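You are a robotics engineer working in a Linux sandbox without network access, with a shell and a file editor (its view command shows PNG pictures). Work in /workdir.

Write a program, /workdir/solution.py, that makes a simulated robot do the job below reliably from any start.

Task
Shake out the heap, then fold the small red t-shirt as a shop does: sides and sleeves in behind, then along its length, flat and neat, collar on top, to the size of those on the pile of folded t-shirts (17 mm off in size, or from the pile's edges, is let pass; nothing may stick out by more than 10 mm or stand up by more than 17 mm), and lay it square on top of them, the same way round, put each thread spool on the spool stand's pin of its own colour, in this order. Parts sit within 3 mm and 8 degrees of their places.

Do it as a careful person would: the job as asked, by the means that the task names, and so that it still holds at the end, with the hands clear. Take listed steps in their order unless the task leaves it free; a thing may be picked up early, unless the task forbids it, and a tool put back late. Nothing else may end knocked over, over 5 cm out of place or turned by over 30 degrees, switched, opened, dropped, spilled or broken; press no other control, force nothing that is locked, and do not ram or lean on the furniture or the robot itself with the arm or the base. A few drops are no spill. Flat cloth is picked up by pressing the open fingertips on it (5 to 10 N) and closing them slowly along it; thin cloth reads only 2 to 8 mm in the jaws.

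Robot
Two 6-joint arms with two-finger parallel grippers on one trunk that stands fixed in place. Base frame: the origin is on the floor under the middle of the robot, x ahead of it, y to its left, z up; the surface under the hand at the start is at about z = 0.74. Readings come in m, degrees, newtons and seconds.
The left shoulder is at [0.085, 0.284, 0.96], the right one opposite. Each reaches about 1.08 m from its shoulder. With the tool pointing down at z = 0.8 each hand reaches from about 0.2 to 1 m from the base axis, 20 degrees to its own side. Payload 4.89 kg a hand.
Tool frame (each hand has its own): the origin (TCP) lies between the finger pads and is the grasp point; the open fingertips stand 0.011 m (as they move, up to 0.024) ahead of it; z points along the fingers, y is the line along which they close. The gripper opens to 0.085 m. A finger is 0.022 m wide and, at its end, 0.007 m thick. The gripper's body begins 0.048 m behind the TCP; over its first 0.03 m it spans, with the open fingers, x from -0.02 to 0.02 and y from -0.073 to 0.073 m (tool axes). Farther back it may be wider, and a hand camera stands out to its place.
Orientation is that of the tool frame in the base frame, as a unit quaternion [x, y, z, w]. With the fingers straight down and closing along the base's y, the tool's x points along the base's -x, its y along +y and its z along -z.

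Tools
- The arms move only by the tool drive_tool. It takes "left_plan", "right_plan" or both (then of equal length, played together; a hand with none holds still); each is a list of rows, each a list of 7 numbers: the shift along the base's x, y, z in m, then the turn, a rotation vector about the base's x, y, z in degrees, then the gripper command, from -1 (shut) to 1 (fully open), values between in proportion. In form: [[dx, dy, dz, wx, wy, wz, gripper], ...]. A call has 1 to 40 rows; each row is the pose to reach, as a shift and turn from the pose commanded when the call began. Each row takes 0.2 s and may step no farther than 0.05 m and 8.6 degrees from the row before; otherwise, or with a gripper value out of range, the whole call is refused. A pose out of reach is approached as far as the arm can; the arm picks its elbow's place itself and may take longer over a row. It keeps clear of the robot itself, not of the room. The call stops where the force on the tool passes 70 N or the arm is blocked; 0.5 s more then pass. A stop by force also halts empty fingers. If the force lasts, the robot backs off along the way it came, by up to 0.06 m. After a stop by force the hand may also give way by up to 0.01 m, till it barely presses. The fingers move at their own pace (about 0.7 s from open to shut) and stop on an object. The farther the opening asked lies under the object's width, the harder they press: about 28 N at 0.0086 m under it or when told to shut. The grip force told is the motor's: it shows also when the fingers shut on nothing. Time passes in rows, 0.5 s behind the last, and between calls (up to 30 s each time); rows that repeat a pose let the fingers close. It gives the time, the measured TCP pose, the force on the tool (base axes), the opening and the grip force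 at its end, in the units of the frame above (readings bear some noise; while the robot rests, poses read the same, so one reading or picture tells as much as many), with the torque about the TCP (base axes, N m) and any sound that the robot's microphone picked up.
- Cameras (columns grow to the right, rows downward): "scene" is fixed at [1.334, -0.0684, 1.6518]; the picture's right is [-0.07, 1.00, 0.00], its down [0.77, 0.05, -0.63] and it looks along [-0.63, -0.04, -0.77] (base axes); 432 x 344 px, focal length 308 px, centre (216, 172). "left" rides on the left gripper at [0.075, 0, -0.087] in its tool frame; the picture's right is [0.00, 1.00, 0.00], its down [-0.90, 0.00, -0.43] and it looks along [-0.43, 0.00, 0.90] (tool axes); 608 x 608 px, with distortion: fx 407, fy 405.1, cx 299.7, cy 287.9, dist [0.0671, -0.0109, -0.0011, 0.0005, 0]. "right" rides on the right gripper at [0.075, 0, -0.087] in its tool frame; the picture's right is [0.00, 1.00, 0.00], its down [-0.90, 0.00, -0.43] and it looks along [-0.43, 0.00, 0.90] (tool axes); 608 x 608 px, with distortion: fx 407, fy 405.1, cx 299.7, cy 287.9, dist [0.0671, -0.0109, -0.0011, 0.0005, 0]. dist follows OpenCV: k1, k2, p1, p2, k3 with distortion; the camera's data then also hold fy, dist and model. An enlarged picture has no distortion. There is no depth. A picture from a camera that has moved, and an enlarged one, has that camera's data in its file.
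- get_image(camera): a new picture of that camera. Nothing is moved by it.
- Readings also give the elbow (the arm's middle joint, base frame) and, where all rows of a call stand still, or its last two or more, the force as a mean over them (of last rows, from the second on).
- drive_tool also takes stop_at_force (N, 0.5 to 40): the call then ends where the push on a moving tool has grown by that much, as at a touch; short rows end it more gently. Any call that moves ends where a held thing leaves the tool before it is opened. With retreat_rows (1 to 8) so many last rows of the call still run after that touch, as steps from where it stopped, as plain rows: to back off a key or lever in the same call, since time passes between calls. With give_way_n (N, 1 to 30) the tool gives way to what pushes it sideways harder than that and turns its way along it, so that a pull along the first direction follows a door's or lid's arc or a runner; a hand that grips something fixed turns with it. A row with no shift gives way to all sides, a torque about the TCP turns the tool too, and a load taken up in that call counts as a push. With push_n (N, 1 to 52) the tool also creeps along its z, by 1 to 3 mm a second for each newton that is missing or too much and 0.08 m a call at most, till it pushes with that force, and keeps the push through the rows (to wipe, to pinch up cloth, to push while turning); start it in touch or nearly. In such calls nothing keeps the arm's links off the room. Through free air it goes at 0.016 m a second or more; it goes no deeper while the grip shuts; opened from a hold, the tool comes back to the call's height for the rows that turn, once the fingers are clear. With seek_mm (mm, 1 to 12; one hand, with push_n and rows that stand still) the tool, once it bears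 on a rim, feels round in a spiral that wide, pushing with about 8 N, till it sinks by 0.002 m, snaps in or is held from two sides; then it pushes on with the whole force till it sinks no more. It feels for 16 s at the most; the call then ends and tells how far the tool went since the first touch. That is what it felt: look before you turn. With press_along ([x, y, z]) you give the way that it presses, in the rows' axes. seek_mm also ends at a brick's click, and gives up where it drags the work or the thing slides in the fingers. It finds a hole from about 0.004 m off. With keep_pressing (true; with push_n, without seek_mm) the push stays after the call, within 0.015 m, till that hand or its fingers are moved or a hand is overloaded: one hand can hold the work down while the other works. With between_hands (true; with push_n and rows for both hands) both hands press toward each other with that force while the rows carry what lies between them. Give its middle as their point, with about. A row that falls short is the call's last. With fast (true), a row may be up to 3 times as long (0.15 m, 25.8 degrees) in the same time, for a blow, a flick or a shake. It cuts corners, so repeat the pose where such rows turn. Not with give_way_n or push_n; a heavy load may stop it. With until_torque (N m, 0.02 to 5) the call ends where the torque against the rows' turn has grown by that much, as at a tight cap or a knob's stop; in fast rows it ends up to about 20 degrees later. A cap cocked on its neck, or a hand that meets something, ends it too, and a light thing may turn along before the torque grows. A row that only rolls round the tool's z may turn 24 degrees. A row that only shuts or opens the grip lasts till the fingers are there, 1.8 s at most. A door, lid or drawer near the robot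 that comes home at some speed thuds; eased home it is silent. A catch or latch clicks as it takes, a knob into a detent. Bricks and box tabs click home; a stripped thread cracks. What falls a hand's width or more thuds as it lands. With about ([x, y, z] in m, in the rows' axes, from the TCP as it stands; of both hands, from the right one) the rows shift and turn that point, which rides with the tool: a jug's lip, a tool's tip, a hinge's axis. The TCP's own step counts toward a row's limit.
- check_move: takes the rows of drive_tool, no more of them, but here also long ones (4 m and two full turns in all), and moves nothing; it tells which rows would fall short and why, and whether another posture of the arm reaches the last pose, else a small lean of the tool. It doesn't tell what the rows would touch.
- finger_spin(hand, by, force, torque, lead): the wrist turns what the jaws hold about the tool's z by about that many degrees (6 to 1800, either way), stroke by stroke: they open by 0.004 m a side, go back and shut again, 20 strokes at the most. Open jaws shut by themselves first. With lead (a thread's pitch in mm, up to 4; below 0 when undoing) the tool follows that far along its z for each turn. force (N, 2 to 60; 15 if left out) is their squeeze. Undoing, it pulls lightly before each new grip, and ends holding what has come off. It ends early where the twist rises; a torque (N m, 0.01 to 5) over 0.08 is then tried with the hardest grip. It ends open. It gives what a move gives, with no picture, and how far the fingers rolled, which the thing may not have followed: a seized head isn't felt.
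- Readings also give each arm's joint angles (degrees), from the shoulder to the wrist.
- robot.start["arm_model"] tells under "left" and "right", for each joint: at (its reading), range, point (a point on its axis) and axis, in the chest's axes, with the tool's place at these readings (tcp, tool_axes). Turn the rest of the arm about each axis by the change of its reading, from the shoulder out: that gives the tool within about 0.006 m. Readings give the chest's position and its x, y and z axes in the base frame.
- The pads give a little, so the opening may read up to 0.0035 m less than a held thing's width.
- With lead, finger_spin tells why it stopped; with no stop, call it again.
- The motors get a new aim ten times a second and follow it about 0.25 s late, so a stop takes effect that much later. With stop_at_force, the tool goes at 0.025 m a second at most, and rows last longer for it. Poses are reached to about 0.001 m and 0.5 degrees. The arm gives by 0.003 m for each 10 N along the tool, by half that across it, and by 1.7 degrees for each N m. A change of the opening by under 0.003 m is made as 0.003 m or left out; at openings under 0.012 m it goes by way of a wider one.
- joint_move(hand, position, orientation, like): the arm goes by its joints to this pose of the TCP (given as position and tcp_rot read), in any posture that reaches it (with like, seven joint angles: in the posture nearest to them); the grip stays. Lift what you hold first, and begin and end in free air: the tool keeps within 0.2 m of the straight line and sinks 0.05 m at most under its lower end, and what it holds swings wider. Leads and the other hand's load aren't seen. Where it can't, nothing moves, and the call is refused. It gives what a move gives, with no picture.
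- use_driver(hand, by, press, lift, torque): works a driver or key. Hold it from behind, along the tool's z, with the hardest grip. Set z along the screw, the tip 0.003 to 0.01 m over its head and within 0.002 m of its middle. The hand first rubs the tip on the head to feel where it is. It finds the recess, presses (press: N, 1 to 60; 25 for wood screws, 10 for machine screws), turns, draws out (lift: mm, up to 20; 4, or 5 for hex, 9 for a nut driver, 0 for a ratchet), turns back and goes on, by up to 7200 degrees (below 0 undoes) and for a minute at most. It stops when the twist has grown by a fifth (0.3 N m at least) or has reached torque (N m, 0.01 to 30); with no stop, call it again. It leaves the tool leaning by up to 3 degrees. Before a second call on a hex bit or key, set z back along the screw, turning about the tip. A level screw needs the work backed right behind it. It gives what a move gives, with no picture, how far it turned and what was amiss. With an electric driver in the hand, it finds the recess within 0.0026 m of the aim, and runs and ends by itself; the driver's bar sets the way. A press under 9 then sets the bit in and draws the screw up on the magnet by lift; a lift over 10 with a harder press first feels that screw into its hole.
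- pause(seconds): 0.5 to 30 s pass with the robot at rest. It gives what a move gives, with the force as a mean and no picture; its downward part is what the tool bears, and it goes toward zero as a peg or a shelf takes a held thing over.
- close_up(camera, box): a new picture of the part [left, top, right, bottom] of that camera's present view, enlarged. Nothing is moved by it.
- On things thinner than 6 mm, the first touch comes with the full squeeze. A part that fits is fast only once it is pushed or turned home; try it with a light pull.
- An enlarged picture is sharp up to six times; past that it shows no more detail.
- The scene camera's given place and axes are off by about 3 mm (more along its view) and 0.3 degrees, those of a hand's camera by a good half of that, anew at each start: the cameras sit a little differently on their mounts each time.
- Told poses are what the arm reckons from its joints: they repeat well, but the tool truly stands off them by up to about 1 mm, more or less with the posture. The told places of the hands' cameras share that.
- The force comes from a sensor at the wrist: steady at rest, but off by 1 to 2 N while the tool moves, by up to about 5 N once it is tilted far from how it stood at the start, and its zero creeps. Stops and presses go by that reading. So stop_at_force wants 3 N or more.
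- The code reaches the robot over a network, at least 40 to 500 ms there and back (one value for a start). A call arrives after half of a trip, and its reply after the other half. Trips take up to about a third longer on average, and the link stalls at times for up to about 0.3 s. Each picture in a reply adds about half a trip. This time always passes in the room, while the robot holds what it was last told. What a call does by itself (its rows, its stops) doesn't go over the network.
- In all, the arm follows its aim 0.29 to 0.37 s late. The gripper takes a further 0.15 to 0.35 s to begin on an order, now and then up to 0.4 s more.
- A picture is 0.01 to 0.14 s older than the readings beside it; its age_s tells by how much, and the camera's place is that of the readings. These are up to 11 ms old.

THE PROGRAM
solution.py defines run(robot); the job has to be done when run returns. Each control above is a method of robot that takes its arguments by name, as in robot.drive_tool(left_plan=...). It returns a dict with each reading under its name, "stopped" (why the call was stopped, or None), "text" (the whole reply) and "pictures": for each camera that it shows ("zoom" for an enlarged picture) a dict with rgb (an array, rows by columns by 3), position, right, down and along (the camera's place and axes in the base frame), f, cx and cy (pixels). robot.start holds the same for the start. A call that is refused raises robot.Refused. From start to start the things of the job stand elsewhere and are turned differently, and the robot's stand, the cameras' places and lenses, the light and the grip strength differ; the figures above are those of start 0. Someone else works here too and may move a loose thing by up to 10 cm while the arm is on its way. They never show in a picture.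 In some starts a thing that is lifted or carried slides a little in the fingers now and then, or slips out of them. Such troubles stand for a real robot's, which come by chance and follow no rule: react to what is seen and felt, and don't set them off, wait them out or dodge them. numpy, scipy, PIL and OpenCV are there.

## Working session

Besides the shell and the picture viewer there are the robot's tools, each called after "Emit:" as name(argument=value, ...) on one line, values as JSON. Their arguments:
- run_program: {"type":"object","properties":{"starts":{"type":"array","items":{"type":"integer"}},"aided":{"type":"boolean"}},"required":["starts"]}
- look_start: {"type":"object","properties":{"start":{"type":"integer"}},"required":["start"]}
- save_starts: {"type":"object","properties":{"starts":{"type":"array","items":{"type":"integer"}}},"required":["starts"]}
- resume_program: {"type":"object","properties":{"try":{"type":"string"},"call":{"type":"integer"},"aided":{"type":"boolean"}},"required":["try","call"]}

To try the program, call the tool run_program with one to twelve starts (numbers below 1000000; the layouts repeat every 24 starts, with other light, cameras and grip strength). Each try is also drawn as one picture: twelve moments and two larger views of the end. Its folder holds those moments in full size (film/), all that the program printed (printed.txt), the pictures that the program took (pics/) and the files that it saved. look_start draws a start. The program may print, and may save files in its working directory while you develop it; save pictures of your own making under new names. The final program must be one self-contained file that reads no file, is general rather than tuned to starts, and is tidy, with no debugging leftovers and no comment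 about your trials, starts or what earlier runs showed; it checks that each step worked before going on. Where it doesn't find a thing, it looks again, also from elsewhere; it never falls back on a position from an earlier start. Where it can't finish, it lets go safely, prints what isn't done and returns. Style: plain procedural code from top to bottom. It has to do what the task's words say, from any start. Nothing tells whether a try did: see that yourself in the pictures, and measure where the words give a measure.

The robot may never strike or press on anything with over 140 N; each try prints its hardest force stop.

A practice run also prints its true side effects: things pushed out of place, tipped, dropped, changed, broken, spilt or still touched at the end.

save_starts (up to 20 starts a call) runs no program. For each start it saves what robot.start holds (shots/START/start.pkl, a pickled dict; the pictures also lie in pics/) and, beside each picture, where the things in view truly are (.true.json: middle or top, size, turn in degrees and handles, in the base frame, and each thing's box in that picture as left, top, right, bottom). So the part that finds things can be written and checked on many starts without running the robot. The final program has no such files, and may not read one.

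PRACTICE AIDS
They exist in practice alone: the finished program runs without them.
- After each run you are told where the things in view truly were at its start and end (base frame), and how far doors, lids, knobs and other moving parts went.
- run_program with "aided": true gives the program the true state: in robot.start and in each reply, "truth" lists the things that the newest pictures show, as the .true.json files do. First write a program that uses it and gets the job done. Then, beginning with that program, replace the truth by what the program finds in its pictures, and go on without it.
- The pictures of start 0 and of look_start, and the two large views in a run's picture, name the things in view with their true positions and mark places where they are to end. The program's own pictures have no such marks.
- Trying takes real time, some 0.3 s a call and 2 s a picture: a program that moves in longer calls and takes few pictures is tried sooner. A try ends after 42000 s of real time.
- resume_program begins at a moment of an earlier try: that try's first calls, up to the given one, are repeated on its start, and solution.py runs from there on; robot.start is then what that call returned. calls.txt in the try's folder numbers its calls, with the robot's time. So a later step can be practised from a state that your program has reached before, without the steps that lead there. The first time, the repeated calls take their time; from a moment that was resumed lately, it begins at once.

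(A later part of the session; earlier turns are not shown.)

```bash
cd /workdir; cat dev/p0.py dev/p1.py
```

```text
"""Shake out, fold and stack the red t-shirt, then put the thread spools on their pins."""
import cv2
import numpy as np
from scipy.optimize import linear_sum_assignment
from scipy.spatial.transform import Rotation

HANDS = ("left", "right")
SIDE = {"left": 1, "right": -1}
TABLE = 0.74
PILE = 0.782  # height of the top of the folded shirts
OPEN = 0.085
CAMERA = np.array([0.075, 0.0, -0.087])  # place of a hand's camera in the tool frame

robot = None
aim = {}  # hand -> commanded pose: x, y, z, yaw, lean along x, lean along y, opening
base = {}  # hand -> foot of the arm
camera_shift = {}  # hand -> measured correction of its camera's place, in the tool frame
reading = {}  # the newest reply


class Stuck(Exception):
    """A step could not be done."""


class Spoiled(Stuck):
    """The shirt did not come to lie as it should."""


# ---------------------------------------------------------------- poses and reach

def unit(v):
    v = np.asarray(v, float)
    return v / max(np.linalg.norm(v), 1e-9)


def along(degrees):
    return np.array([np.cos(np.radians(degrees)), np.sin(np.radians(degrees))])


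def bearing(v):
    return float(np.degrees(np.arctan2(v[1], v[0])))


def wrap(degrees, period=360):
    return (degrees + period / 2) % period - period / 2


def pose(xy, z, yaw=0.0, lean=(0.0, 0.0), width=OPEN):
    """Fingers down, turned by yaw, their tips swung by lean (degrees towards x and y)."""
    return np.array([xy[0], xy[1], z, yaw, lean[0], lean[1], width], float)


def moved(p, dx=0.0, dy=0.0, dz=0.0, width=None):
    p = p + np.array([dx, dy, dz, 0, 0, 0, 0])
    if width is not None:
        p[6] = width
    return p


def rotation(p):
    lean = Rotation.from_rotvec([p[5], -p[4], 0], degrees=True)
    return lean * Rotation.from_euler("z", p[3], degrees=True) * Rotation.from_quat([0, 1, 0, 0])


def fingers(p):
    return rotation(p).apply([0, 0, 1])


def tip_length(width):
    """How far the fingertips stand ahead of the TCP at this opening."""
    return 0.024 - 0.05715 + np.sqrt(0.05715 ** 2 - (width / 2 - 0.0055) ** 2)


def tips_at(xy, z, yaw=0.0, lean=(0.0, 0.0), width=0.0):
    """The pose with the lowest edge of the fingertips at height z over xy."""
    p = pose(xy, z + 0.011 * np.sin(np.radians(np.hypot(*lean))), yaw, lean, width)
    p[:3] -= fingers(p) * tip_length(width)
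    return p


def measured(hand):
    """The pose that the hand reports, with its yaw counted on from the commanded one."""
    turn = Rotation.from_quat(reading[hand + "_tcp_rot"])
    z = turn.apply([0, 0, 1])
    lean = unit(z[:2]) * np.degrees(np.arccos(np.clip(-z[2], -1, 1)))
    place = reading[hand + "_position"]
    p = pose(place, place[2], 0, lean, reading[hand + "_width"])
    upright = Rotation.from_rotvec([-lean[1], lean[0], 0], degrees=True) * turn
    before = aim[hand][3] if hand in aim else 0.0
    p[3] = before + wrap(bearing(-upright.apply([1, 0, 0])) - before)
    return p


def reachable(hand, p):
    """Whether the arm (elbow up, 0.425 and 0.392 m long) takes this pose with some room to spare."""
    z = fingers(p)
    wrist = p[:3] - 0.242 * z - base[hand]
    radius = np.hypot(*wrist[:2])
    if radius < 0.22:
        return False
    heading = bearing(wrist) + SIDE[hand] * np.degrees(np.arcsin(0.134 / radius))
    across = np.append(along(heading + 90), 0)
    forearm_end = wrist - 0.1 * unit(np.cross(z, across)) + SIDE[hand] * 0.134 * across
    return 0.175 < np.linalg.norm(forearm_end) < 0.8 and abs(p[3] - heading) < 168


# ---------------------------------------------------------------- moving

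def note(reply):
    reading.clear()
    reading.update(reply)
    return reply


def force(hand):
    return np.array(reading[hand + "_contact_force"], float)


def line(start, end, step=0.045, rows=1):
    """Rows from one pose to another; step is in metres a row."""
    turn = abs(end[3] - start[3]) + np.linalg.norm(end[4:6] - start[4:6])
    rows = max(rows, int(np.ceil(np.linalg.norm(end[:3] - start[:3]) / step)), int(np.ceil(turn / 8.2)))
    return [start + (end - start) * k / rows for k in range(1, rows + 1)]


def route(hand, poses, step=0.045):
    rows = []
    for p in poses:
        rows += line(rows[-1] if rows else aim[hand], p, step)
    return rows


def play(tracks, **options):
    """Play rows (hand -> list of poses) together. Tells whether they ran to their end."""
    count = max(len(rows) for rows in tracks.values())
    for first in range(0, count, 40):
        plans = {}
        for hand, rows in tracks.items():
            rows = (list(rows) + [rows[-1]] * count)[first:min(first + 40, count)]
            back = rotation(aim[hand]).inv()
            plans[hand + "_plan"] = [
                [float(v) for v in (*(p[:3] - aim[hand][:3]), *(rotation(p) * back).as_rotvec(degrees=True),
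                                    np.clip(2 * p[6] / OPEN - 1, -1, 1))] for p in rows]
            aim[hand] = rows[-1].copy()
        note(robot.drive_tool(**plans, **options))
        whole = not reading["stopped"]
        for hand in tracks:
            now = measured(hand)
            now[:3] -= 0.00045 * force(hand) * (np.linalg.norm(force(hand)) > 3)
            off = np.linalg.norm(now[:3] - aim[hand][:3])
            askew = np.degrees((rotation(now) * rotation(aim[hand]).inv()).magnitude())
            if off > 0.012 or askew > 4:
                whole = False
            if not whole or "push_n" in options or (off > 0.002 and np.linalg.norm(force(hand)) < 3):
                aim[hand][:3] = now[:3]
            if askew > 1 and not whole:
                aim[hand][3:6] = now[3:6]
        if not whole:
            return False
    return True


def move(goals, step=0.045, rows=1, **options):
    """Move the hands (hand -> pose) in straight lines, arriving together."""
    rows = max(len(line(aim[hand], p, step, rows)) for hand, p in goals.items())
    return play({hand: line(aim[hand], p, step, rows) for hand, p in goals.items()}, **options)


# ---------------------------------------------------------------- seeing

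def project(pic, points):
    """Pixels at which a picture shows these points."""
    d = np.asarray(points, float) - pic["position"]
    depth = np.maximum(d @ pic["along"], 1e-3)
    x, y = np.clip(d @ pic["right"] / depth, -1.5, 1.5), np.clip(d @ pic["down"] / depth, -1.5, 1.5)
    if pic.get("dist") is not None:
        k1, k2, p1, p2, k3 = pic["dist"]
        r2 = x * x + y * y
        k = 1 + r2 * (k1 + r2 * (k2 + r2 * k3))
        x, y = x * k + 2 * p1 * x * y + p2 * (r2 + 2 * x * x), y * k + p1 * (r2 + 2 * y * y) + 2 * p2 * x * y
    return np.stack([pic["cx"] + pic["f"] * x, pic["cy"] + pic.get("fy", pic["f"]) * y], -1)


def top_view(pic, centre, half, z=TABLE, res=0.001, hand=True):
    """The picture laid on the level plane at z. Rows run along x, columns along y."""
    origin = np.asarray(centre[:2], float) - half
    steps = [np.arange(int(2 * h / res)) * res for h in np.broadcast_to(half, 2)]
    xy = np.stack(np.meshgrid(*steps, indexing="ij"), -1) + origin
    uv = project(pic, np.dstack([xy, np.full(xy.shape[:2], z)])).astype(np.float32)
    rows, columns = pic["rgb"].shape[:2]
    seen = (uv[..., 0] > 1) & (uv[..., 0] < columns - 2) & (uv[..., 1] > 1) & (uv[..., 1] < rows - 2)
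    if hand:  # the open fingers hide the lower corners
        x, y = (uv[..., 0] - pic["cx"]) / pic["f"], (uv[..., 1] - pic["cy"]) / pic["f"]
        seen &= (y < 0.14) | ((np.abs(x) < 0.325 + 0.42 * np.maximum(y - 0.27, 0)) & (y < 0.68))
    rgb = cv2.remap(pic["rgb"], uv[..., 0], uv[..., 1], cv2.INTER_LINEAR)
    return {"rgb": rgb, "seen": seen, "xy": xy, "origin": origin, "res": res, "pic": pic}


def tints(rgb):
    """Redness, yellowness and brightness, the first two free of shading."""
    c = cv2.GaussianBlur(rgb.astype(np.float32), (0, 0), 0.8) + 6
    return np.log(c[..., 0] / c[..., 1]), np.log(c[..., 1] / c[..., 2]), c.max(-1)


def table_mask(view):
    red, yellow, bright = tints(view["rgb"])
    return (red > -0.3) & (red < 0.16) & (yellow > 0.02) & (yellow < 0.4) & (bright > 55) & view["seen"]


def red_mask(view):
    red, yellow, bright = tints(view["rgb"])
    return (red > 0.28) & (yellow < 0.2 + 0.3 * red) & (bright > 45) & view["seen"]


def yellow_mask(view):
    red, yellow, bright = tints(view["rgb"])
    return (yellow > 0.48) & (red > 0.02) & (red < 0.1 + 0.4 * yellow) & (bright > 60) & view["seen"]


def disc(radius):
    return cv2.getStructuringElement(cv2.MORPH_ELLIPSE, (2 * int(radius) + 1,) * 2)


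def largest(mask, view, neck=0.004):
    """The largest patch of a mask with its holes filled; bridges thinner than twice neck are cut."""
    mask = cv2.morphologyEx(mask.astype(np.uint8), cv2.MORPH_OPEN, disc(neck / view["res"]))
    contours = cv2.findContours(mask, cv2.RETR_EXTERNAL, cv2.CHAIN_APPROX_NONE)[0]
    patch = np.zeros_like(mask)
    if contours:
        cv2.drawContours(patch, [max(contours, key=cv2.contourArea)], 0, 1, -1)
    return patch > 0


def outline(mask, view):
    contour = max(cv2.findContours(mask.astype(np.uint8), cv2.RETR_EXTERNAL, cv2.CHAIN_APPROX_NONE)[0], key=len)
    return contour[:, 0, ::-1] * view["res"] + view["origin"]


def area(mask, view):
    return mask.sum() * view["res"] ** 2


def picture(camera):
    pic = dict(robot.get_image(camera=camera)["pictures"][camera])
    if camera in camera_shift:
        pic["position"] = pic["position"] + rotation(aim[camera]).apply(camera_shift[camera])
    return pic


def viewing(hand, xy, height, yaw=0.0):
    """A pose whose camera sees xy from that height, as nearly from above as the arm can."""
    outward = unit(np.asarray(xy[:2]) - base[hand][:2])
    for slant in sorted(range(-40, 60, 2), key=abs):
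        p = pose(xy, TABLE + height, yaw, slant * outward - 12.5 * along(yaw))
        p[:2] -= outward * height * np.tan(np.radians(slant))
        p[:3] -= rotation(p).apply(CAMERA)
        if reachable(hand, p):
            return p
    raise Stuck("a place on the table is out of the cameras' reach")


def look(hand, xy, height, yaw=0.0):
    move({hand: viewing(hand, xy, height, yaw)})
    return picture(hand)


def calibrate(hand, xy, height, locate):
    """Correct a camera's place: seen from two opposite turns of the wrist, its error changes sign."""
    pics = [look(hand, xy, height, SIDE[hand] * yaw) for yaw in (90, -90)]
    places = [locate(pic) for pic in pics]
    if places[0] is not None and places[1] is not None and np.linalg.norm(places[0] - places[1]) < 0.02:
        shift = rotation(aim[hand]).inv().apply([*(places[0] - places[1]) / 2, 0])
        camera_shift[hand] = camera_shift.get(hand, 0) + shift
    return pics


# ---------------------------------------------------------------- the table and what is on it

def find_table():
    """Outline of the table top, and rough places of the heap and the pile, from the scene camera."""
    view = top_view(picture("scene"), (0.75, 0.0), np.array([0.65, 1.1]), TABLE, 0.004, hand=False)
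    top = largest(table_mask(view), view, 0.012)
    if area(top, view) < 0.2:
        return None
    rows, columns = (np.flatnonzero(top.sum(axis) > share * top.sum(axis).max()) for axis, share in ((1, 0.3), (0, 0.25)))
    low, high = view["xy"][rows[0], columns[0]], view["xy"][rows[-1], columns[-1]]
    on_table = np.all((view["xy"] > low) & (view["xy"] < high), -1)
    heap = largest(red_mask(view) & on_table, view, 0.016)
    pile = largest(yellow_mask(view) & on_table, view, 0.03)
    if area(heap, view) < 0.004 or area(pile, view) < 0.015:
        return None
    eye = view["pic"]["position"]
    lowered = lambda xy, height: xy + (eye[:2] - xy) * height / (eye[2] - TABLE)
    return {"low": low, "high": high, "heap": lowered(view["xy"][heap].mean(0), 0.04),
            "pile": lowered(view["xy"][pile].mean(0), 0.04)}


def straight(points):
    """Middle and direction of the line that most of the points lie on."""
    vx, vy, x, y = cv2.fitLine(points.astype(np.float32), cv2.DIST_L1, 0, 1e-4, 1e-4).ravel()
    return np.array([x, y], float), np.array([vx, vy], float)


def left_of(u):
    return np.array([-u[1], u[0]])


def block(edge, u):
    """The box round the outline of a folded shirt whose long sides run roughly along u."""
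    for _ in range(3):
        a, b = edge @ u, edge @ left_of(u)
        flank = np.abs(a - (a.max() + a.min()) / 2) < 0.33 * np.ptp(a)
        ways = [straight(edge[flank & (side * (b - b[flank].mean()) > 0)])[1] for side in (1, -1)]
        u = unit(sum(way * np.sign(way @ u) for way in ways))
    axes = np.array([u, left_of(u)])
    low, high = (edge @ axes.T).min(0), (edge @ axes.T).max(0)
    return {"centre": (low + high) / 2 @ axes, "u": u, "v": left_of(u), "length": high[0] - low[0], "width": high[1] - low[1]}


def see_pile(pic, centre):
    """The box round the pile's top shirt, with u pointing to its collar, or None."""
    view = top_view(pic, centre, 0.24, PILE - 0.007)
    mask = largest(yellow_mask(view), view, 0.006)
    if area(mask, view) < 0.02:
        return None
    edge = outline(mask, view)
    _, size, turn = cv2.minAreaRect(edge.astype(np.float32))
    pile = block(edge, along(turn + 90 * (size[1] > size[0])))
    middle = edge[np.abs((edge - pile["centre"]) @ pile["v"]) < 0.01]
    if ((middle.max(0) + middle.min(0)) / 2 - pile["centre"]) @ pile["u"] > 0:  # the neck's notch shortens its end
        pile["u"], pile["v"] = -pile["u"], -pile["v"]
    return pile


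def see_lane(pic, centre):
    """The table's near edge (x) and the free lane between the things to the right and left (y), or None."""
    view = top_view(pic, centre, np.array([0.3, 0.45]), TABLE, 0.002)
    ground = largest(table_mask(view), view, 0.004)
    if area(ground, view) < 0.08:
        return None
    x, y = view["xy"][..., 0], view["xy"][..., 1]
    near = np.median([x[column, 0].min() for column in ground.T if column.sum() > 100]) - 0.008
    things = ~table_mask(view) & view["seen"] & (x > near + 0.025) & (x < near + 0.42)
    things = y[cv2.morphologyEx(things.astype(np.uint8), cv2.MORPH_OPEN, disc(2)) > 0]
    bounds = np.sort([centre[1] - 0.35, centre[1] + 0.35, *things[np.abs(things - centre[1]) < 0.35]])
    widest = np.diff(bounds).argmax()
    return near, bounds[widest], bounds[widest + 1] - 0.008


def survey():
    """Find the table, the heap, the pile and the free lane beside it, where the shirt is to be folded."""
    room = find_table()
    if room is None:
        move({hand: pose((0.4, 0.5 * SIDE[hand]), 1.15) for hand in HANDS})
        room = find_table()
    if room is None:
        raise Stuck("the table with the heap and the pile is not to be seen")
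    centre = np.array([room["low"][0] + 0.16, room["pile"][1] + 0.37])
    room["rest"] = pose((0.45, max(centre[1] + 0.42, 0.25)), 1.05)
    move({"left": room["rest"]})
    lane = see_lane(look("right", centre, 0.56), centre) or see_lane(look("right", centre + [0.05, 0], 0.5), centre)
    if lane is None or lane[2] - lane[1] < 0.36:
        raise Stuck("there is no free place on the table to fold the shirt")
    room["near"], room["right"], room["left"] = lane
    room["collar"] = np.array([max(room["near"] + 0.025, 0.345), min((lane[1] + lane[2]) / 2, lane[2] - 0.25)])
    calibrate("right", room["pile"], 0.46, lambda pic: (see_pile(pic, room["pile"]) or {}).get("centre"))
    look_at_pile(room)
    return room


def look_at_pile(room):
    for height in (0.44, 0.52, 0.56):
        pile = see_pile(look("right", room["pile"], height), room["pile"])
        if pile:
            settled = np.linalg.norm(pile["centre"] - room["pile"]) < 0.04
            room["pile"], room["stack"] = pile["centre"], pile
            if settled:
                return
    raise Stuck("the pile of folded shirts is not to be seen")


def see_shirt(pic, centre, room, z):
    """The red shirt's patch and outline on the level plane at z, or None."""
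    view = top_view(pic, centre, 0.36, z)
    x, y = view["xy"][..., 0], view["xy"][..., 1]
    on_table = (x > room["near"] - 0.002) & (x < room["near"] + 0.69) & (y > room["low"][1] - 0.02)
    red = red_mask(view)
    mask = largest(red & on_table, view, 0.002)
    if area(mask, view) < 0.008:
        return None
    view.update(mask=mask, edge=outline(mask, view), points=view["xy"][mask], area=area(mask, view))
    view["whole"] = not (cv2.dilate(mask.astype(np.uint8), disc(4)).astype(bool) & ~view["seen"]).any()
    view["print"] = see_print(view, largest(mask & ~red, view, 0.002))
    return view


def see_print(view, patch):
    """The way from the print to the hem (its yellow band lies nearest to that), or None if it doesn't show."""
    band = patch & yellow_mask(view)
    if area(patch, view) < 0.003 or area(band, view) < 0.001:
        return None
    points = view["xy"][patch]
    across = np.linalg.eigh(np.cov(points.T))[1][:, 0]
    return across * np.sign(across @ (view["xy"][band].mean(0) - points.mean(0)))


def look_at_shirt(room, centre, height=0.56, z=TABLE + 0.003):
    """The shirt from above; where it isn't seen whole, from a better place."""
    shirt, centre = None, np.asarray(centre, float)
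    for elsewhere in (room["collar"] + [0.25, 0], room["heap"], room["pile"], centre):
        move({"left": room["rest"], "right": viewing("right", centre, height)})
        seen = see_shirt(picture("right"), centre, room, z)
        if seen and (seen["whole"] or shirt):
            return seen
        shirt = seen or shirt
        centre = (seen["edge"].min(0) + seen["edge"].max(0)) / 2 - [0.03, 0] if seen else elsewhere
        height = 0.56
    if shirt is None:
        raise Stuck("the red shirt is not to be seen")
    return shirt


def corner(shirt, way):
    return shirt["edge"][(shirt["edge"] @ way).argmax()]


def far_tips(shirt):
    """Two tips that lie far apart, by hand. Of rivals for the right hand, the one farther ahead is taken."""
    hull = cv2.convexHull(shirt["edge"].astype(np.float32))[:, 0].astype(float)
    gaps = np.linalg.norm(hull[:, None] - hull[None], axis=-1)
    left = max(np.unravel_index(gaps.argmax(), gaps.shape), key=lambda k: hull[k, 1])
    return {"left": hull[left], "right": hull[(gaps[left] + 0.5 * hull[:, 0]).argmax()]}


def inside(shirt, tip, depth=0.014):
    """The point to grip a tip by."""
    near = shirt["points"][np.linalg.norm(shirt["points"] - tip, axis=1) < 0.04]
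    return tip + depth * unit(near.mean(0) - tip)


def measure(shirt):
    """Axes (u towards the hem, v to the left) and landmarks of a shirt that lies with its collar nearest."""
    edge, u = shirt["edge"], np.array([1.0, 0.0])
    for _ in range(3):
        a, b = edge @ u, edge @ left_of(u)
        body = (a > a.max() - 0.45 * np.ptp(a)) & (a < a.max() - 0.12 * np.ptp(a))
        sides = {hand: straight(edge[body & (SIDE[hand] * (b - b[body].mean()) > 0)]) for hand in HANDS}
        u = unit(sum(way * np.sign(way @ u) for _, way in sides.values()))
    v, a = left_of(u), edge @ u
    middle = (sides["left"][0] + sides["right"][0]) / 2
    upper = edge[a < a.min() + 0.5 * np.ptp(a)]
    hem = {hand: edge[(edge @ (u + SIDE[hand] * v)).argmax()] for hand in HANDS}
    end = edge[(a > a.max() - 0.05) & (edge @ v < hem["left"] @ v - 0.02) & (edge @ v > hem["right"] @ v + 0.02)]
    across = straight(end)[1] if len(end) > 40 else v
    return {"u": u, "v": v, "across": across * np.sign(across @ v), "collar": middle + u * (a.min() - middle @ u),
            "length": np.ptp(a), "width": (sides["left"][0] - sides["right"][0]) @ v, "hem": hem,
            "cuff": {hand: upper[(upper @ (SIDE[hand] * v - 0.2 * u)).argmax()] for hand in HANDS}}


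def side_point(shirt, shape, side, distance):
    """The point of the left (1) or right (-1) edge at this distance from the collar."""
    edge = shirt["edge"][np.abs((shirt["edge"] - shape["collar"]) @ shape["u"] - distance) < 0.004]
    return edge[(side * edge @ shape["v"]).argmax()]
```

```bash
cd /workdir; cat dev/p2.py
```

```text
# ---------------------------------------------------------------- handling cloth

def reaching(hand, xy, z, yaw, width):
    """Tips at xy, z with this yaw or near it, leaning about the closing line as far as the reach takes."""
    for turn in sorted(range(-90, 91, 10), key=abs):
        for lean in sorted(range(-32, 51, 2), key=abs):
            p = tips_at(xy, z, yaw + turn, -lean * along(yaw + turn), width)
            if reachable(hand, p) and reachable(hand, moved(p, dz=0.05)):
                return p
    raise Stuck("the shirt lies out of the %s hand's reach" % hand)


def in_reach(hand, xy, z, yaw, lean=(0.0, 0.0), width=0.0):
    """Tips at xy, z, swung outward or inward as far as the reach takes."""
    outward = unit(np.asarray(xy) - base[hand][:2])
    for extra in sorted(range(-50, 90), key=abs):
        p = tips_at(xy, z, yaw, np.asarray(lean) + extra * outward, width)
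        if reachable(hand, p):
            return p
    return tips_at(xy, z, yaw, lean, width)


def tips(hand):
    return aim[hand][:3] + fingers(aim[hand]) * tip_length(aim[hand][6])


def together(paths, longest=0.048, **options):
    """Play paths (hand -> equally many poses) so that the hands pass their poses at the same time."""
    tracks = {hand: [] for hand in paths}
    for poses in zip(*paths.values()):
        starts = [tracks[hand][-1] if tracks[hand] else aim[hand] for hand in paths]
        rows = max(len(line(a, b, longest)) for a, b in zip(starts, poses))
        for hand, a, b in zip(paths, starts, poses):
            tracks[hand] += line(a, b, longest, rows)
    return play(tracks, **options)


def has_cloth(hand):
    return 0.001 < reading[hand + "_width"] < 0.02


def pinch(spots, middle, rise=0.08):
    """Press the open fingertips on the cloth (hand -> pose) and shut them. A miss is tried nearer its middle."""
    move({hand: moved(p, dz=rise) for hand, p in spots.items()})
    for _ in range(3):
        play({hand: route(hand, [moved(p, dz=0.03), moved(p, dz=0.012)]) + [moved(p, dz=0.004), p] for hand, p in spots.items()})
        tracks = {}
        for hand, p in spots.items():
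            shut = moved(p, width=0.0)
            shut[:3] -= fingers(p) * (tip_length(0.0) - tip_length(p[6]) + 0.001)
            tracks[hand] = line(aim[hand], shut, rows=2)
        play(tracks)
        log("held", {h: (reading[h + "_width"], reading[h + "_contact_force"][2]) for h in spots})
        spots = {hand: moved(p, *0.005 * unit(middle - p[:2]), -0.0007) for hand, p in spots.items() if not has_cloth(hand)}
        if not spots:
            return
    raise Spoiled("the fingers did not get hold of the shirt")


def carry(paths, longest=0.048, **options):
    """Move the hands that hold the shirt, and see that they still do."""
    if not together(paths, longest, **options):
        log("SHORT")
    if not all(has_cloth(hand) for hand in paths):
        raise Spoiled("the shirt slipped out of the fingers")


def let_go(hands):
    together({hand: [aim[hand], moved(aim[hand], width=0.03), moved(aim[hand], dz=0.1, width=0.03)] for hand in hands})


def wipe_off(way, reach=0.03):
    """Open both hands a little and draw them off along way, over the edge that they held."""
    paths = {}
    for hand in HANDS:
        p, off, z = aim[hand], tips(hand)[:2] + reach * np.asarray(way), tips(hand)[2]
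        paths[hand] = [moved(p, width=0.016), in_reach(hand, off, z - 0.002, p[3], p[4:6] * 0.8, 0.016),
                       in_reach(hand, off, z + 0.06, p[3], p[4:6] * 0.6, 0.016)]
    together(paths)


def abreast(y, stations):
    """Paths of both hands side by side, closing along x. A station is x, height, gap and lean."""
    return {hand: [in_reach(hand, (x, y + SIDE[hand] * gap / 2), TABLE + height, -90 * SIDE[hand], (lean, 0))
                   for x, height, gap, lean in stations] for hand in HANDS}


def turning(hand, grip, start, end, height, t, lean):
    """The pose at share t of a fold that carries the cloth from start over to end."""
    slack = 1 - 0.13 * np.sin(np.pi * t) ** 0.5 * (1 + 0.4 * np.sin(2 * np.pi * t) ** 2)
    xy = (start + end) / 2 + (start - end) / 2 * np.cos(np.pi * t) * slack
    z = TABLE + 0.003 + np.linalg.norm(end - start) / 2 * np.sin(np.pi * t) * slack + height * t
    return in_reach(hand, xy, z, grip[3], grip[4:6] * (1 - t) + lean)


# ---------------------------------------------------------------- shaking the shirt out

def drag_out(room, shirt):
    """Draw the shirt into the lane by one of its tips, so that both hands reach it."""
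    tip = inside(shirt, far_tips(shirt)["left"])
    yaw = bearing(tip - base["right"][:2])
    pinch({"right": reaching("right", tip, TABLE + 0.002, yaw, 0.035)}, shirt["points"].mean(0), 0.14)
    goal = np.array([min(room["near"] + 0.40, 0.85), room["collar"][1] + 0.10])
    halfway = (tip[0] - 0.02, min(tip[1] + 0.18, goal[1]))
    carry({"right": [moved(aim["right"], dz=0.015), in_reach("right", halfway, TABLE + 0.02, yaw), in_reach("right", goal, TABLE + 0.01, yaw)]})
    let_go(["right"])
    return look_at_shirt(room, goal + [0.04, -0.11], 0.40)


def take_up(shirt, spots, z, width):
    """Pinch the shirt at two spots (by hand), closing across the line between them. Tells their distance."""
    v = spots["left"] - spots["right"]
    pinch({hand: reaching(hand, spots[hand], z, bearing(-SIDE[hand] * v), width) for hand in HANDS}, shirt["points"].mean(0), 0.14)
    return np.linalg.norm(v)


def stretch(x, y, height, widest):
    """Draw the hands apart till the cloth between them is taut. Tells their distance."""
    together(abreast(y, [(x, height, widest, 0)]), 0.01, stop_at_force=3.5)
    return tips("left")[1] - tips("right")[1] - 0.012


def shake_out(room, shirt, corners):
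    """Lift the shirt by two corners (by hand), shake it and lay it down with the held edge nearest."""
    x, y = room["collar"]
    spots = {hand: inside(shirt, tip) for hand, tip in corners.items()}
    keep(count("shake"), shirt, list(spots.values()))
    gap = np.clip(take_up(shirt, spots, TABLE + 0.002, 0.035), 0.2, 0.44)
    over = min(x + 0.3, 0.8)
    carry({hand: [moved(aim[hand], dz=0.04)] + path for hand, path in abreast(y, [(over, 0.35, gap, 0)]).items()})
    gap = stretch(over, y, 0.35, 0.47)
    log("stretched", gap)
    beats = [(0.04, 0.04), (-0.04, -0.02)] * 2 + [(0.0, 0.0)]
    carry(abreast(y, [(over + dx, 0.35 + dz, gap, 0) for dx, dz in beats]), 0.14, fast=True)
    narrow = min(gap, 2 * (room["left"] - y) - 0.07, 2 * (y - room["right"]) - 0.02)
    carry(abreast(y, [(x + 0.35, 0.31, gap, 0), (x + 0.31, 0.285, gap, 0)] +
                  [(x + 0.26 - 0.23 * t, 0.26 - 0.25 * t, gap if t < 0.6 else narrow, 0) for t in np.linspace(0, 1, 6)]))
    let_go(HANDS)
    return look_at_shirt(room, (x + 0.17, y), 0.5)


def lay_flat(room, shirt, corners):
    """Lift the shirt by the corners of its hem (by hand) and draw it down flat, the collar nearest."""
    x, y = room["collar"]
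    v = unit(corners["left"] - corners["right"])
    inward = left_of(v) * np.sign(left_of(v) @ (shirt["points"].mean(0) - corners["left"]))
    spots = {hand: corners[hand] - 0.022 * SIDE[hand] * v + 0.01 * inward for hand in HANDS}
    keep(count("hem"), shirt, list(spots.values()))
    log("hem width", np.linalg.norm(corners["left"] - corners["right"]), "area", shirt["area"], "print", shirt["print"])
    gap = np.clip(take_up(shirt, spots, TABLE + 0.001, 0.03) + 0.003, 0.18, 0.3)
    carry(abreast(y, [(x + 0.2, 0.2, gap, 0), (x + 0.05, 0.43, gap, 0)]))
    if gap < 0.26:
        gap = stretch(x + 0.05, y, 0.43, 0.292)
    if V.get("beat"):
        carry(abreast(y, [(x + 0.05, 0.47, gap, 0)] + [(x + 0.05 + dx, 0.47 + dz, gap, 0) for dx, dz in [(0.04, 0.04), (-0.04, -0.02)] * 2 + [(0.0, 0.0)] * 4]), 0.14, fast=True)
    start, height = (room["near"] - 0.06, 0.27) if room["near"] > 0.37 else (0.24, 0.385)  # past the table's edge if it can
    carry(abreast(y, [(start, 0.43, gap, 0), (start, height, gap, 0)]))
    end = x + 0.407
    carry(abreast(y, [(start + (end - start) * min(1, 1.1 * t - 0.1 * t ** 4), 0.012 + (height - 0.012) * (1 - t) * (1 + 0.35 * t), gap, -30 * t)
                      for t in np.linspace(0, 1, 7)[1:]]), 0.14, fast=True)
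    wipe_off((1, 0))
    return look_at_shirt(room, (x + 0.18, y))


def sleeve_spans(shape):
    return [SIDE[hand] * (shape["cuff"][hand] - shape["collar"]) @ shape["v"] for hand in HANDS]


def lies_flat(shirt):
    """Whether the shirt lies spread out on its face, the collar nearest."""
    if shirt["area"] < 0.128 or shirt["print"] is not None:
        return False
    shape = measure(shirt)
    log("flat?", np.round([shirt["area"], shape["length"], shape["width"], bearing(shape["u"]), bearing(shape["across"]) - 90, *sleeve_spans(shape)], 3))
    return (abs(shape["length"] - 0.44) < 0.025 and abs(shape["width"] - 0.323) < 0.016 and shape["u"][0] > 0.97
            and abs(shape["across"] @ shape["u"]) < 0.15 and min(sleeve_spans(shape)) > 0.17)


def ends_of(shirt, way):
    """The corners of the edge that lies this way, by hand, such that the shirt lies ahead of the hands."""
    return {hand: corner(shirt, way - SIDE[hand] * left_of(way)) for hand in HANDS}


def open_up(room, shirt, hem_tried):
    """One step from however the shirt lies towards lying flat. Tells how it then lies, and whether the hem was taken."""
    if shirt["points"][:, 1].mean() < room["right"] + 0.05 or shirt["edge"][:, 0].max() > 1.02:
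        return drag_out(room, shirt), False
    if shirt["print"] is not None:
        to_hem = shirt["print"]
        if to_hem[0] < 0.3:
            return lay_flat(room, shirt, ends_of(shirt, to_hem)), True
        to_side = left_of(to_hem) * -np.sign(left_of(to_hem)[0])  # the arms would cross, so the shirt is turned first
        return shake_out(room, shirt, ends_of(shirt, to_side)), False
    if shirt["area"] < 0.08:
        return shake_out(room, shirt, far_tips(shirt)), False
    far = {"edge": shirt["edge"][shirt["edge"][:, 0] > shirt["edge"][:, 0].max() - 0.1]}
    corners = {hand: corner(far, [1, SIDE[hand]]) for hand in HANDS}
    if not hem_tried and abs(np.linalg.norm(corners["left"] - corners["right"]) - 0.315) < 0.03:
        return lay_flat(room, shirt, corners), True
    return shake_out(room, shirt, {hand: corner(shirt, [1, SIDE[hand]]) for hand in HANDS}), False  # turned over, its print shows


def spread(room, shirt):
    """Shake the shirt out till it lies flat on its face."""
    hem_tried = False
    for _ in range(V.get("steps", 12)):
        try:
            shirt, hem_tried = open_up(room, shirt, hem_tried)
        except Spoiled as why:
            log("SPOILED", why)
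            let_go(HANDS)
            shirt = look_at_shirt(room, room["collar"] + [0.2, 0])
        if lies_flat(shirt):
            keep(count("flat"), shirt)
            return shirt
    keep(count("notflat"), shirt)
    raise Stuck("the shirt could not be spread out")


def free_sleeves(room, shirt):
    """Lift the shoulders till the sleeves hang free, and lay them down again."""
    shape = measure(shirt)
    u, v, edge = shape["u"], shape["v"], shirt["edge"] - shape["collar"]
    spots = {}
    for hand in HANDS:
        shoulder = edge[np.abs(edge @ v - 0.16 * SIDE[hand]) < 0.004]
        spots[hand] = shape["collar"] + shoulder[(shoulder @ u).argmin()] + 0.009 * u
    grips = {hand: reaching(hand, spots[hand], TABLE + 0.001, bearing(u) - 90 * SIDE[hand], 0.03) for hand in HANDS}
    pinch(grips, shirt["points"].mean(0), 0.1)
    up = [(0.04, 0.06, 0), (0.12, 0.15, 0), (0.21, 0.2, 0), (0.19, 0.17, 0)]
    down = [(0.15, 0.135, 0), (0.11, 0.095, 4), (0.07, 0.06, 18), (0.03, 0.03, 32), (-0.008, 0.012, 36)]
    carry({hand: [in_reach(hand, spots[hand] + ahead * u + 0.003 * SIDE[hand] * v, TABLE + height, grips[hand][3], lean * u)
                  for ahead, height, lean in up + down] for hand in HANDS})
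    wipe_off(-u)
    return look_at_shirt(room, shape["collar"] + 0.18 * u)


# ---------------------------------------------------------------- folding

def fold_side(room, shirt, own, width):
    """Fold one side in, the own hand at the hem and the other at the sleeve."""
    side, other = SIDE[own], HANDS[own == "left"]
    shape = measure(shirt)
    u, v, across = shape["u"], shape["v"], shape["across"]
    log("shape", own, np.round([shape["length"], shape["width"], bearing(u), bearing(across) - 90, shirt["area"]], 4), "collar", np.round(shape["collar"] - room["collar"], 3), "cuff", {h: np.round([(c - shape["collar"]) @ u, (c - shape["collar"]) @ v], 3).tolist() for h, c in shape["cuff"].items()})
    crease = shape["collar"] + (width / 2 + 0.004) * v
    if own == "right":
        crease, u = straight(np.array([side_point(shirt, shape, 1, a) for a in np.linspace(0.05, shape["length"] - 0.05, 30)]))
        u = u * np.sign(u[0])
        v = left_of(u)
        crease = crease - (width + 0.008) * v
    across = along(bearing(v) + np.clip(bearing(across) - bearing(v), -7, 7))
    starts = {other: shape["cuff"][own] + 0.005 * u - side * 0.014 * v, own: shape["hem"][own] - 0.018 * u - side * 0.008 * v}
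    ends = {hand: p - 2 * ((p - crease) @ v) / (across @ v) * across for hand, p in starts.items()}
    ends[own] = ends[own] - 0.004 * u
    keep("7spots%d" % side, shirt, [*starts.values(), *ends.values()])
    grips = {hand: reaching(hand, p, TABLE + 0.001, bearing(u), 0.028) for hand, p in starts.items()}
    height = {other: 0.013 if own == "left" else 0.02, own: 0.013}
    at = lambda hand, t, lean: turning(hand, grips[hand], starts[hand], ends[hand], height[hand], t, side * lean * v)
    middle = shirt["points"].mean(0)
    move({other: moved(grips[other], dz=0.08), own: pose(starts[own] + side * 0.16 * v - 0.08 * u, 1.0)})
    pinch({other: grips[other]}, middle)
    carry({other: [at(other, 0.05, 5), in_reach(other, starts[other] - side * 0.05 * v, TABLE + 0.05, grips[other][3], side * 32 * v)]})
    pinch({own: grips[own]}, middle, 0.06)
    shares = np.linspace(0, 1, 10)[1:]
    paths = {own: [at(own, t, 38 * t) for t in shares], other: [at(other, max(t, 0.2), 32 + 6 * t) for t in shares]}
    paths[other][0] = (aim[other] + paths[other][1]) / 2
    carry(paths)
    wipe_off(-side * v)
    move({hand: in_reach(hand, tips(hand)[:2] + (hand == own) * side * 0.2 * v, 0.92, aim[hand][3]) for hand in HANDS})
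    return look_at_shirt(room, crease + (shape["collar"] + 0.18 * u - crease) @ u * u - side * (0.16 if own == "left" else 0.09) * v)


def draw_left(room, shirt):
    """Draw the shirt to the left by its folded edge: it comes square, and its right sleeve pulls out."""
    shape = measure(shirt)
    u, v = shape["u"], shape["v"]
    spots = {"left": side_point(shirt, shape, 1, 0.34) - 0.008 * v, "right": side_point(shirt, shape, 1, 0.08) - 0.008 * v}
    y = min(room["left"] - 0.05, (spots["left"][1] + spots["right"][1]) / 2 + 0.12)
    log("shift", y - spots["left"][1], y - spots["right"][1])
    keep("8one", shirt, list(spots.values()))
    grips = {hand: reaching(hand, p, TABLE + 0.002, bearing(u), 0.03) for hand, p in spots.items()}
    pinch(grips, shirt["points"].mean(0))
    carry({hand: [moved(aim[hand], dz=0.01), in_reach(hand, (spots[hand][0], y), TABLE + 0.012, grips[hand][3] - bearing(u), (0, -12))]
           for hand in HANDS})
    wipe_off((0, 1), 0.02)
    return look_at_shirt(room, (shape["collar"][0] + 0.18, y - 0.15))


def fold_length(room, strip):
    """Fold the hem up to the shoulders."""
    shape = measure(strip)
    u, v, collar = shape["u"], shape["v"], shape["collar"]
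    log("strip", np.round([shape["length"], shape["width"], bearing(u), bearing(shape["across"]) - 90, strip["area"]], 4))
    starts = {hand: shape["hem"][hand] - SIDE[hand] * 0.024 * v - 0.015 * u for hand in HANDS}
    span = max((p - collar) @ u for p in starts.values()) - V["hem"]
    ends = {hand: p - span * u for hand, p in starts.items()}
    keep("Astrip", strip, [*starts.values(), *ends.values()])
    grips = {}
    for hand in HANDS:
        grips[hand] = reaching(hand, starts[hand], TABLE + 0.0015, bearing(u) - 90 * SIDE[hand], 0.042)
        if np.hypot(*grips[hand][4:6]) < 12:  # the wrists lean apart
            grips[hand] = tips_at(starts[hand], TABLE + 0.0005, grips[hand][3], -SIDE[hand] * 12 * v, 0.042)
    pinch(grips, strip["points"].mean(0))
    carry({hand: [turning(hand, grips[hand], starts[hand], ends[hand], 0.026, t, t * (35 * u - SIDE[hand] * 14 * v))
                  for t in np.linspace(0, 1, 12)[1:]] for hand in HANDS})
    wipe_off(-u)
    return look_at_shirt(room, collar + 0.12 * u, 0.42, TABLE + 0.012), u


# ---------------------------------------------------------------- laying it on the pile

def take_by_fold(packet, box, floor):
    """Pinch the middle of the folded end and lift it; the box's u points to the collar."""
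    u, v = box["u"], box["v"]
    a, b = (packet["points"] - box["centre"]) @ u, (packet["points"] - box["centre"]) @ v
    spot = box["centre"] + (np.percentile(a, 0.5) + 0.016) * u + b.mean() * v
    yaw = wrap(bearing(u), 180) - 90
    grip = in_reach("right", spot, floor + 0.006, yaw, 22 * u, 0.055)
    grip[2] += 0.0275 * np.sin(np.radians(abs(grip[4:6] @ u))) - 0.003 - 0.011 * np.sin(np.radians(np.hypot(*grip[4:6])))
    pinch({"right": grip}, box["centre"])
    carry({"right": [in_reach("right", spot + 0.05 * u, floor + 0.12, yaw, 15 * u), in_reach("right", spot + 0.12 * u, PILE + 0.27, yaw)]}, 0.03)


def laying(pile, turn):
    """The poses that lower the hanging shirt, its collar first, and draw it along the pile."""
    u = along(bearing(pile["u"]) + turn)
    way = [(0.27, 0.27, 0), (0.27, 0.215, 6), (0.22, 0.195, 12), (0.17, 0.16, 18), (0.125, 0.12, 23), (0.08, 0.075, 29),
           (0.04, 0.04, 35), (0.015, 0.022, 35), (0, 0.016, 35)]
    return [in_reach("right", pile["centre"] - 0.096 * pile["u"] + ahead * u, PILE + height, wrap(bearing(u), 180) - 90, lean * u)
            for ahead, height, lean in way]


def pat(box, spots, floor, height):
    """Press the folded shirt flat with the open fingertips."""
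    path = []
    for ahead, aside in spots:
        down = in_reach("right", box["centre"] + ahead * box["u"] + aside * box["v"], floor + height, wrap(bearing(box["u"]), 180), width=OPEN)
        path += [moved(down, dz=0.035), down, down, moved(down, dz=0.035)]
    together({"right": [moved(path[0], dz=0.02)] + path})
```

```bash
cd /workdir; cat dev/e10.py; cat dev/harness.py
```

```text
def truth_on_pile(tag, pile):
    robot.get_image(camera="scene")
    t = true_shirt()
    f = lambda p: (int(round((np.array(p[:2]) - pile["centre"]) @ pile["u"] * 1000)), int(round((np.array(p[:2]) - pile["centre"]) @ pile["v"] * 1000)))
    log("TRUE", tag, "top", round((t["top_z"] - PILE) * 1000), "neck", f(t["neck"]), "corners", sorted(f(c) for c in t["corners"]), "hem", [f(c) for c in t["own_corners"][:2]])
    c = sorted(f(c) for c in t["corners"])
    return bearing(np.add(c[2], c[3]) / 4 + np.array(f(t["neck"])) / 2 - [-105, 0])


def report(tag, room):
    pile = room["stack"]
    s = look_at_shirt(room, room["pile"], 0.44, PILE + 0.015)
    box = block(s["edge"], pile["u"])
    d = box["centre"] - pile["centre"]
    log("RESULT", tag, "off", np.round([d @ pile["u"] * 1000, d @ pile["v"] * 1000, wrap(bearing(box["u"]) - bearing(pile["u"]))], 1), "size", np.round([box["length"] * 1000, box["width"] * 1000]))
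    truth_on_pile(tag, pile)
    v = top_view(s["pic"], pile["centre"], 0.17, PILE + 0.015, 0.0008)
    R = pile["centre"] + np.array([[a * pile["length"] / 2, b * pile["width"] / 2] for a, b in ((1, 1), (1, -1), (-1, -1), (-1, 1))]) @ np.array([pile["u"], pile["v"]])
    v["rgb"] = v["rgb"].copy()
    cv2.polylines(v["rgb"], [((R - v["origin"]) / v["res"])[:, ::-1].astype(np.int32)], True, (0, 0, 255))
    keep(tag, v)
    return s, box


def save_pic(tag, pic, **more):
    import pickle
    pickle.dump((dict(pic), more), open("p_%s.pkl" % tag, "wb"))


def scene_zoom(pile):
    pic = robot.start["pictures"]["scene"]
    c = np.array([*pile["centre"], PILE])
    uv = project(pic, c)
    r = 0.19 * pic["f"] / ((c - pic["position"]) @ pic["along"])
    box = [max(0, uv[0] - r), max(0, uv[1] - r), min(432, uv[0] + r), min(344, uv[1] + r)]
    return robot.close_up(camera="scene", box=[int(b) for b in box])["pictures"]["zoom"]


def run(r):
    setup(r)
    L = layout(r)
    k = [0, 1, 2, 3, 4, 5, 7, 8, 9, 10, 13, 20].index(L)
    V.update(hem=[0.034, 0.042][k % 2], sleeves=["no", "free", "beat"][k % 3], pat=[0.012, 0.008][k // 6])
    V["beat"] = V["sleeves"] == "beat"
    log("layout", L, V)
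    room = survey()
    log("room", room)
    shirt = spread(room, look_at_shirt(room, room["heap"], 0.40))
    if sleeve_spans(measure(shirt))[0] < 0.222 or V["sleeves"] == "free":
        log("FREE SLEEVES")
        shirt = free_sleeves(room, shirt)
    pile = room["stack"]
    shirt = fold_side(room, shirt, "left", pile["width"])
    shirt = draw_left(room, shirt)
    strip = fold_side(room, shirt, "right", pile["width"])
    look_at_pile(room)
    pile = room["stack"]
    save_pic("empty", scene_zoom(pile), pile=pile)
    packet, u = fold_length(room, strip)
    box = block(packet["edge"], -u)
    keep("Cpacket", packet)
    log("packet", np.round([box["length"], box["width"], wrap(bearing(box["u"]) - bearing(-u)), packet["area"], true_shirt()["top_z"] - TABLE], 4))
    take_by_fold(packet, box, TABLE)
    turn = 0.0
    for n in range(2):
        path = laying(pile, turn)
        carry({"right": [path[0]] * 7}, 0.025)
        peek("Ehang%d" % n, (*tips("right")[:2], 0.92), 0.2)
        carry({"right": path[1:7]})
        save_pic("own%d" % n, picture("right"), pile=pile, tips=tips("right"))
        carry({"right": path[7:]})
        save_pic("scene%d" % n, scene_zoom(pile), pile=pile, tips=tips("right"))
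        off = truth_on_pile("lay%d turn %.1f" % (n, turn), pile)
        log("ANGLE", n, round(turn, 1), round(off, 1))
        if n == 0:
            turn = -float(np.clip(off, -8, 8))
            carry({"right": path[-2::-1]}, 0.035)
    p, u = aim["right"], pile["u"]
    together({"right": [moved(p, width=0.03), moved(p, *-0.035 * u, 0.006, 0.03), moved(p, *-0.05 * u, 0.08, 0.03)]})
    s, box = report("Glaid", room)
    for spots in ([(0.07, 0), (0.035, 0), (0, 0)], [(-0.04, 0), (-0.092, 0)], [(-0.092, 0.035), (-0.092, -0.035)], [(0.035, 0.033), (0.035, -0.033)]):
        pat(box, spots, PILE, V["pat"])
        truth_on_pile("pat %s" % spots, pile)
    s, box = report("Hpatted", room)
    peek("Iend", (*pile["centre"], 0.79), 0.2)
    a, b = (s["edge"] - pile["centre"]) @ pile["u"], (s["edge"] - pile["centre"]) @ pile["v"]
    over, end, side = max(((side * b[np.abs(a - 0.05 * end) < 0.04]).max(), end, side) for end in (1, -1) for side in (1, -1))
    log("PUSH", round(over * 1000), end, side)
    at = lambda out, z: in_reach("right", pile["centre"] + 0.045 * end * pile["u"] + side * (out + 0.011) * pile["v"], z, wrap(bearing(pile["u"]), 180) - 90, width=OPEN)
    together({"right": [at(over + 0.012, PILE + 0.07), at(over + 0.012, PILE - 0.002)]})
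    together({"right": [at(over - 0.009, PILE), at(over - 0.009, PILE), at(over + 0.012, PILE), at(over + 0.012, PILE + 0.07)]}, 0.008)
    s, box = report("Jfixed", room)
    take_by_fold(s, box, PILE)
    x, y = room["collar"]
    carry({"right": [in_reach("right", (x + 0.3, y), PILE + 0.25, aim["right"][3]), in_reach("right", (x + 0.1, y), TABLE + 0.03, aim["right"][3])]})
    let_go(["right"])
    V.update(steps=5, beat=False)
    try:
        spread(room, look_at_shirt(room, (x + 0.18, y)))
        log("RESPREAD ok")
    except Stuck as why:
        log("RESPREAD", why)


# ======================= development harness
import time as _time
V = {}
_B = {(705,290,994):0,(605,190,898):1,(505,390,798):2,(755,340,1033):3,(605,240,877):4,(505,390,797):5,(655,240,943):6,(505,290,772):7,(705,290,1026):8,(555,140,846):9,(605,340,926):10,(705,340,1000):11,(655,240,983):12,(655,390,929):13,(605,290,919):14,(705,290,1020):15,(705,290,1001):16,(505,390,778):17,(655,240,974):18,(655,240,946):19,(455,40,741):20,(655,340,980):21,(655,340,971):22,(505,390,815):23}


_COR = {0: [-0.345, 0.155], 1: [-0.405, 0.055], 2: [-0.245, 0.305], 3: [-0.275, 0.195], 4: [-0.375, 0.115], 5: [-0.215, 0.245], 6: [-0.345, 0.115], 7: [-0.315, 0.145], 8: [-0.285, 0.145], 9: [-0.455, -0.005], 10: [-0.245, 0.195], 11: [-0.305, 0.205], 12: [-0.385, 0.105], 13: [-0.165, 0.305], 14: [-0.345, 0.155], 15: [-0.325, 0.155], 16: [-0.295, 0.155], 17: [-0.245, 0.255], 18: [-0.365, 0.155], 19: [-0.365, 0.115], 20: [-0.555, -0.085], 21: [-0.285, 0.205], 22: [-0.285, 0.255], 23: [-0.205, 0.245]}


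def log(*words):
    with open("log.txt", "a") as f:
        print(*words, file=f)


class Spy:
    def __init__(s, r):
        s.r, s.start, s.Refused, s.n, s.truth = r, r.start, r.Refused, 0, r.start.get("truth")

    def __getattr__(s, name):
        def call(**kw):
            t0 = _time.time()
            out = getattr(s.r, name)(**kw)
            s.n += 1
            msg = "#%d %s t=%s real=%.0f" % (s.n, name, out.get("time_s"), _time.time() - t0)
            if name == "drive_tool":
                msg += " rows=%d" % len(kw.get("left_plan") or kw.get("right_plan"))
                for h in HANDS:
                    if h + "_plan" in kw:
                        msg += " %s%s w=%.4f F=%s" % (h[0], out[h + "_position"], out[h + "_width"], out[h + "_contact_force"])
                extra = [l for l in out["text"].split("\n") if not l.startswith(("left_", "right_", "chest", "time_s", "left joints", "right joints"))]
                msg += " " + " ".join(extra)[:300]
            else:
                msg += " " + str(kw)[:80]
                if name not in ("get_image", "close_up"):
                    msg += " -> " + " ".join(l for l in out["text"].split("\n") if not l.startswith(("left_", "right_", "chest", "time_s")))[:600] + " keys " + str(list(out) if name == "check_move" else "")
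            if name == "get_image" and out.get("truth"):
                s.truth = out["truth"]
                for x in out["truth"]:
                    if "red t-" in x["name"]:
                        msg += "\n   TRUTH own %s neck %s open %s top %s corners %s" % (x["own_corners"], x["neck"], x["lies_open"], x["top_z"], x["corners"])
            log(msg)
            return out
        return call


def layout(r):
    t = r.start.get("truth")
    if not t:
        return None
    try:
        b = [x for x in t if "board" in x["name"]][0]["centre"]
        c = [x for x in t if "red t-" in x["name"]][0]["centre"]
    except IndexError:
        return None
    return _B.get((round(b[0] * 1000), round(b[1] * 1000), round(c[0] * 1000)))


def true_shirt():
    return [x for x in robot.truth if "red t-" in x["name"]][0]


def peek(tag, centre, half=0.3):
    pic = robot.start["pictures"]["scene"]
    c = np.array(centre, float)
    uv = project(pic, c)
    r = half * pic["f"] / ((c - pic["position"]) @ pic["along"])
    box = [max(0, uv[0] - r), max(0, uv[1] - 0.8 * r), min(432, uv[0] + r), min(344, uv[1] + 0.8 * r)]
    try:
        z = robot.close_up(camera="scene", box=[int(b) for b in box])["pictures"]["zoom"]
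        cv2.imwrite("k_%s.png" % tag, z["rgb"][..., ::-1])
    except robot.Refused as e:
        log("peek refused", e)


def count(tag):
    V["n"] = V.get("n", 0) + 1
    return "s%02d%s" % (V["n"], tag)


def keep(tag, view, marks=()):
    im = view["rgb"].copy()
    im[~view["seen"]] //= 2
    for m in marks:
        q = (np.asarray(m[:2]) - view["origin"]) / view["res"]
        cv2.circle(im, (int(q[1]), int(q[0])), 4, (0, 0, 255), 1)
    cv2.imwrite("k_%s.png" % tag, im[..., ::-1])


def setup(r):
    global robot
    robot = Spy(r)
    note(r.start)
    for hand in HANDS:
        aim[hand] = measured(hand)
        if aim[hand][6] < 0.013:
            aim[hand][6] = 0.0
        base[hand] = np.array(r.start["chest position"]) + np.array([0.06, 0.42 * SIDE[hand], 0])
```

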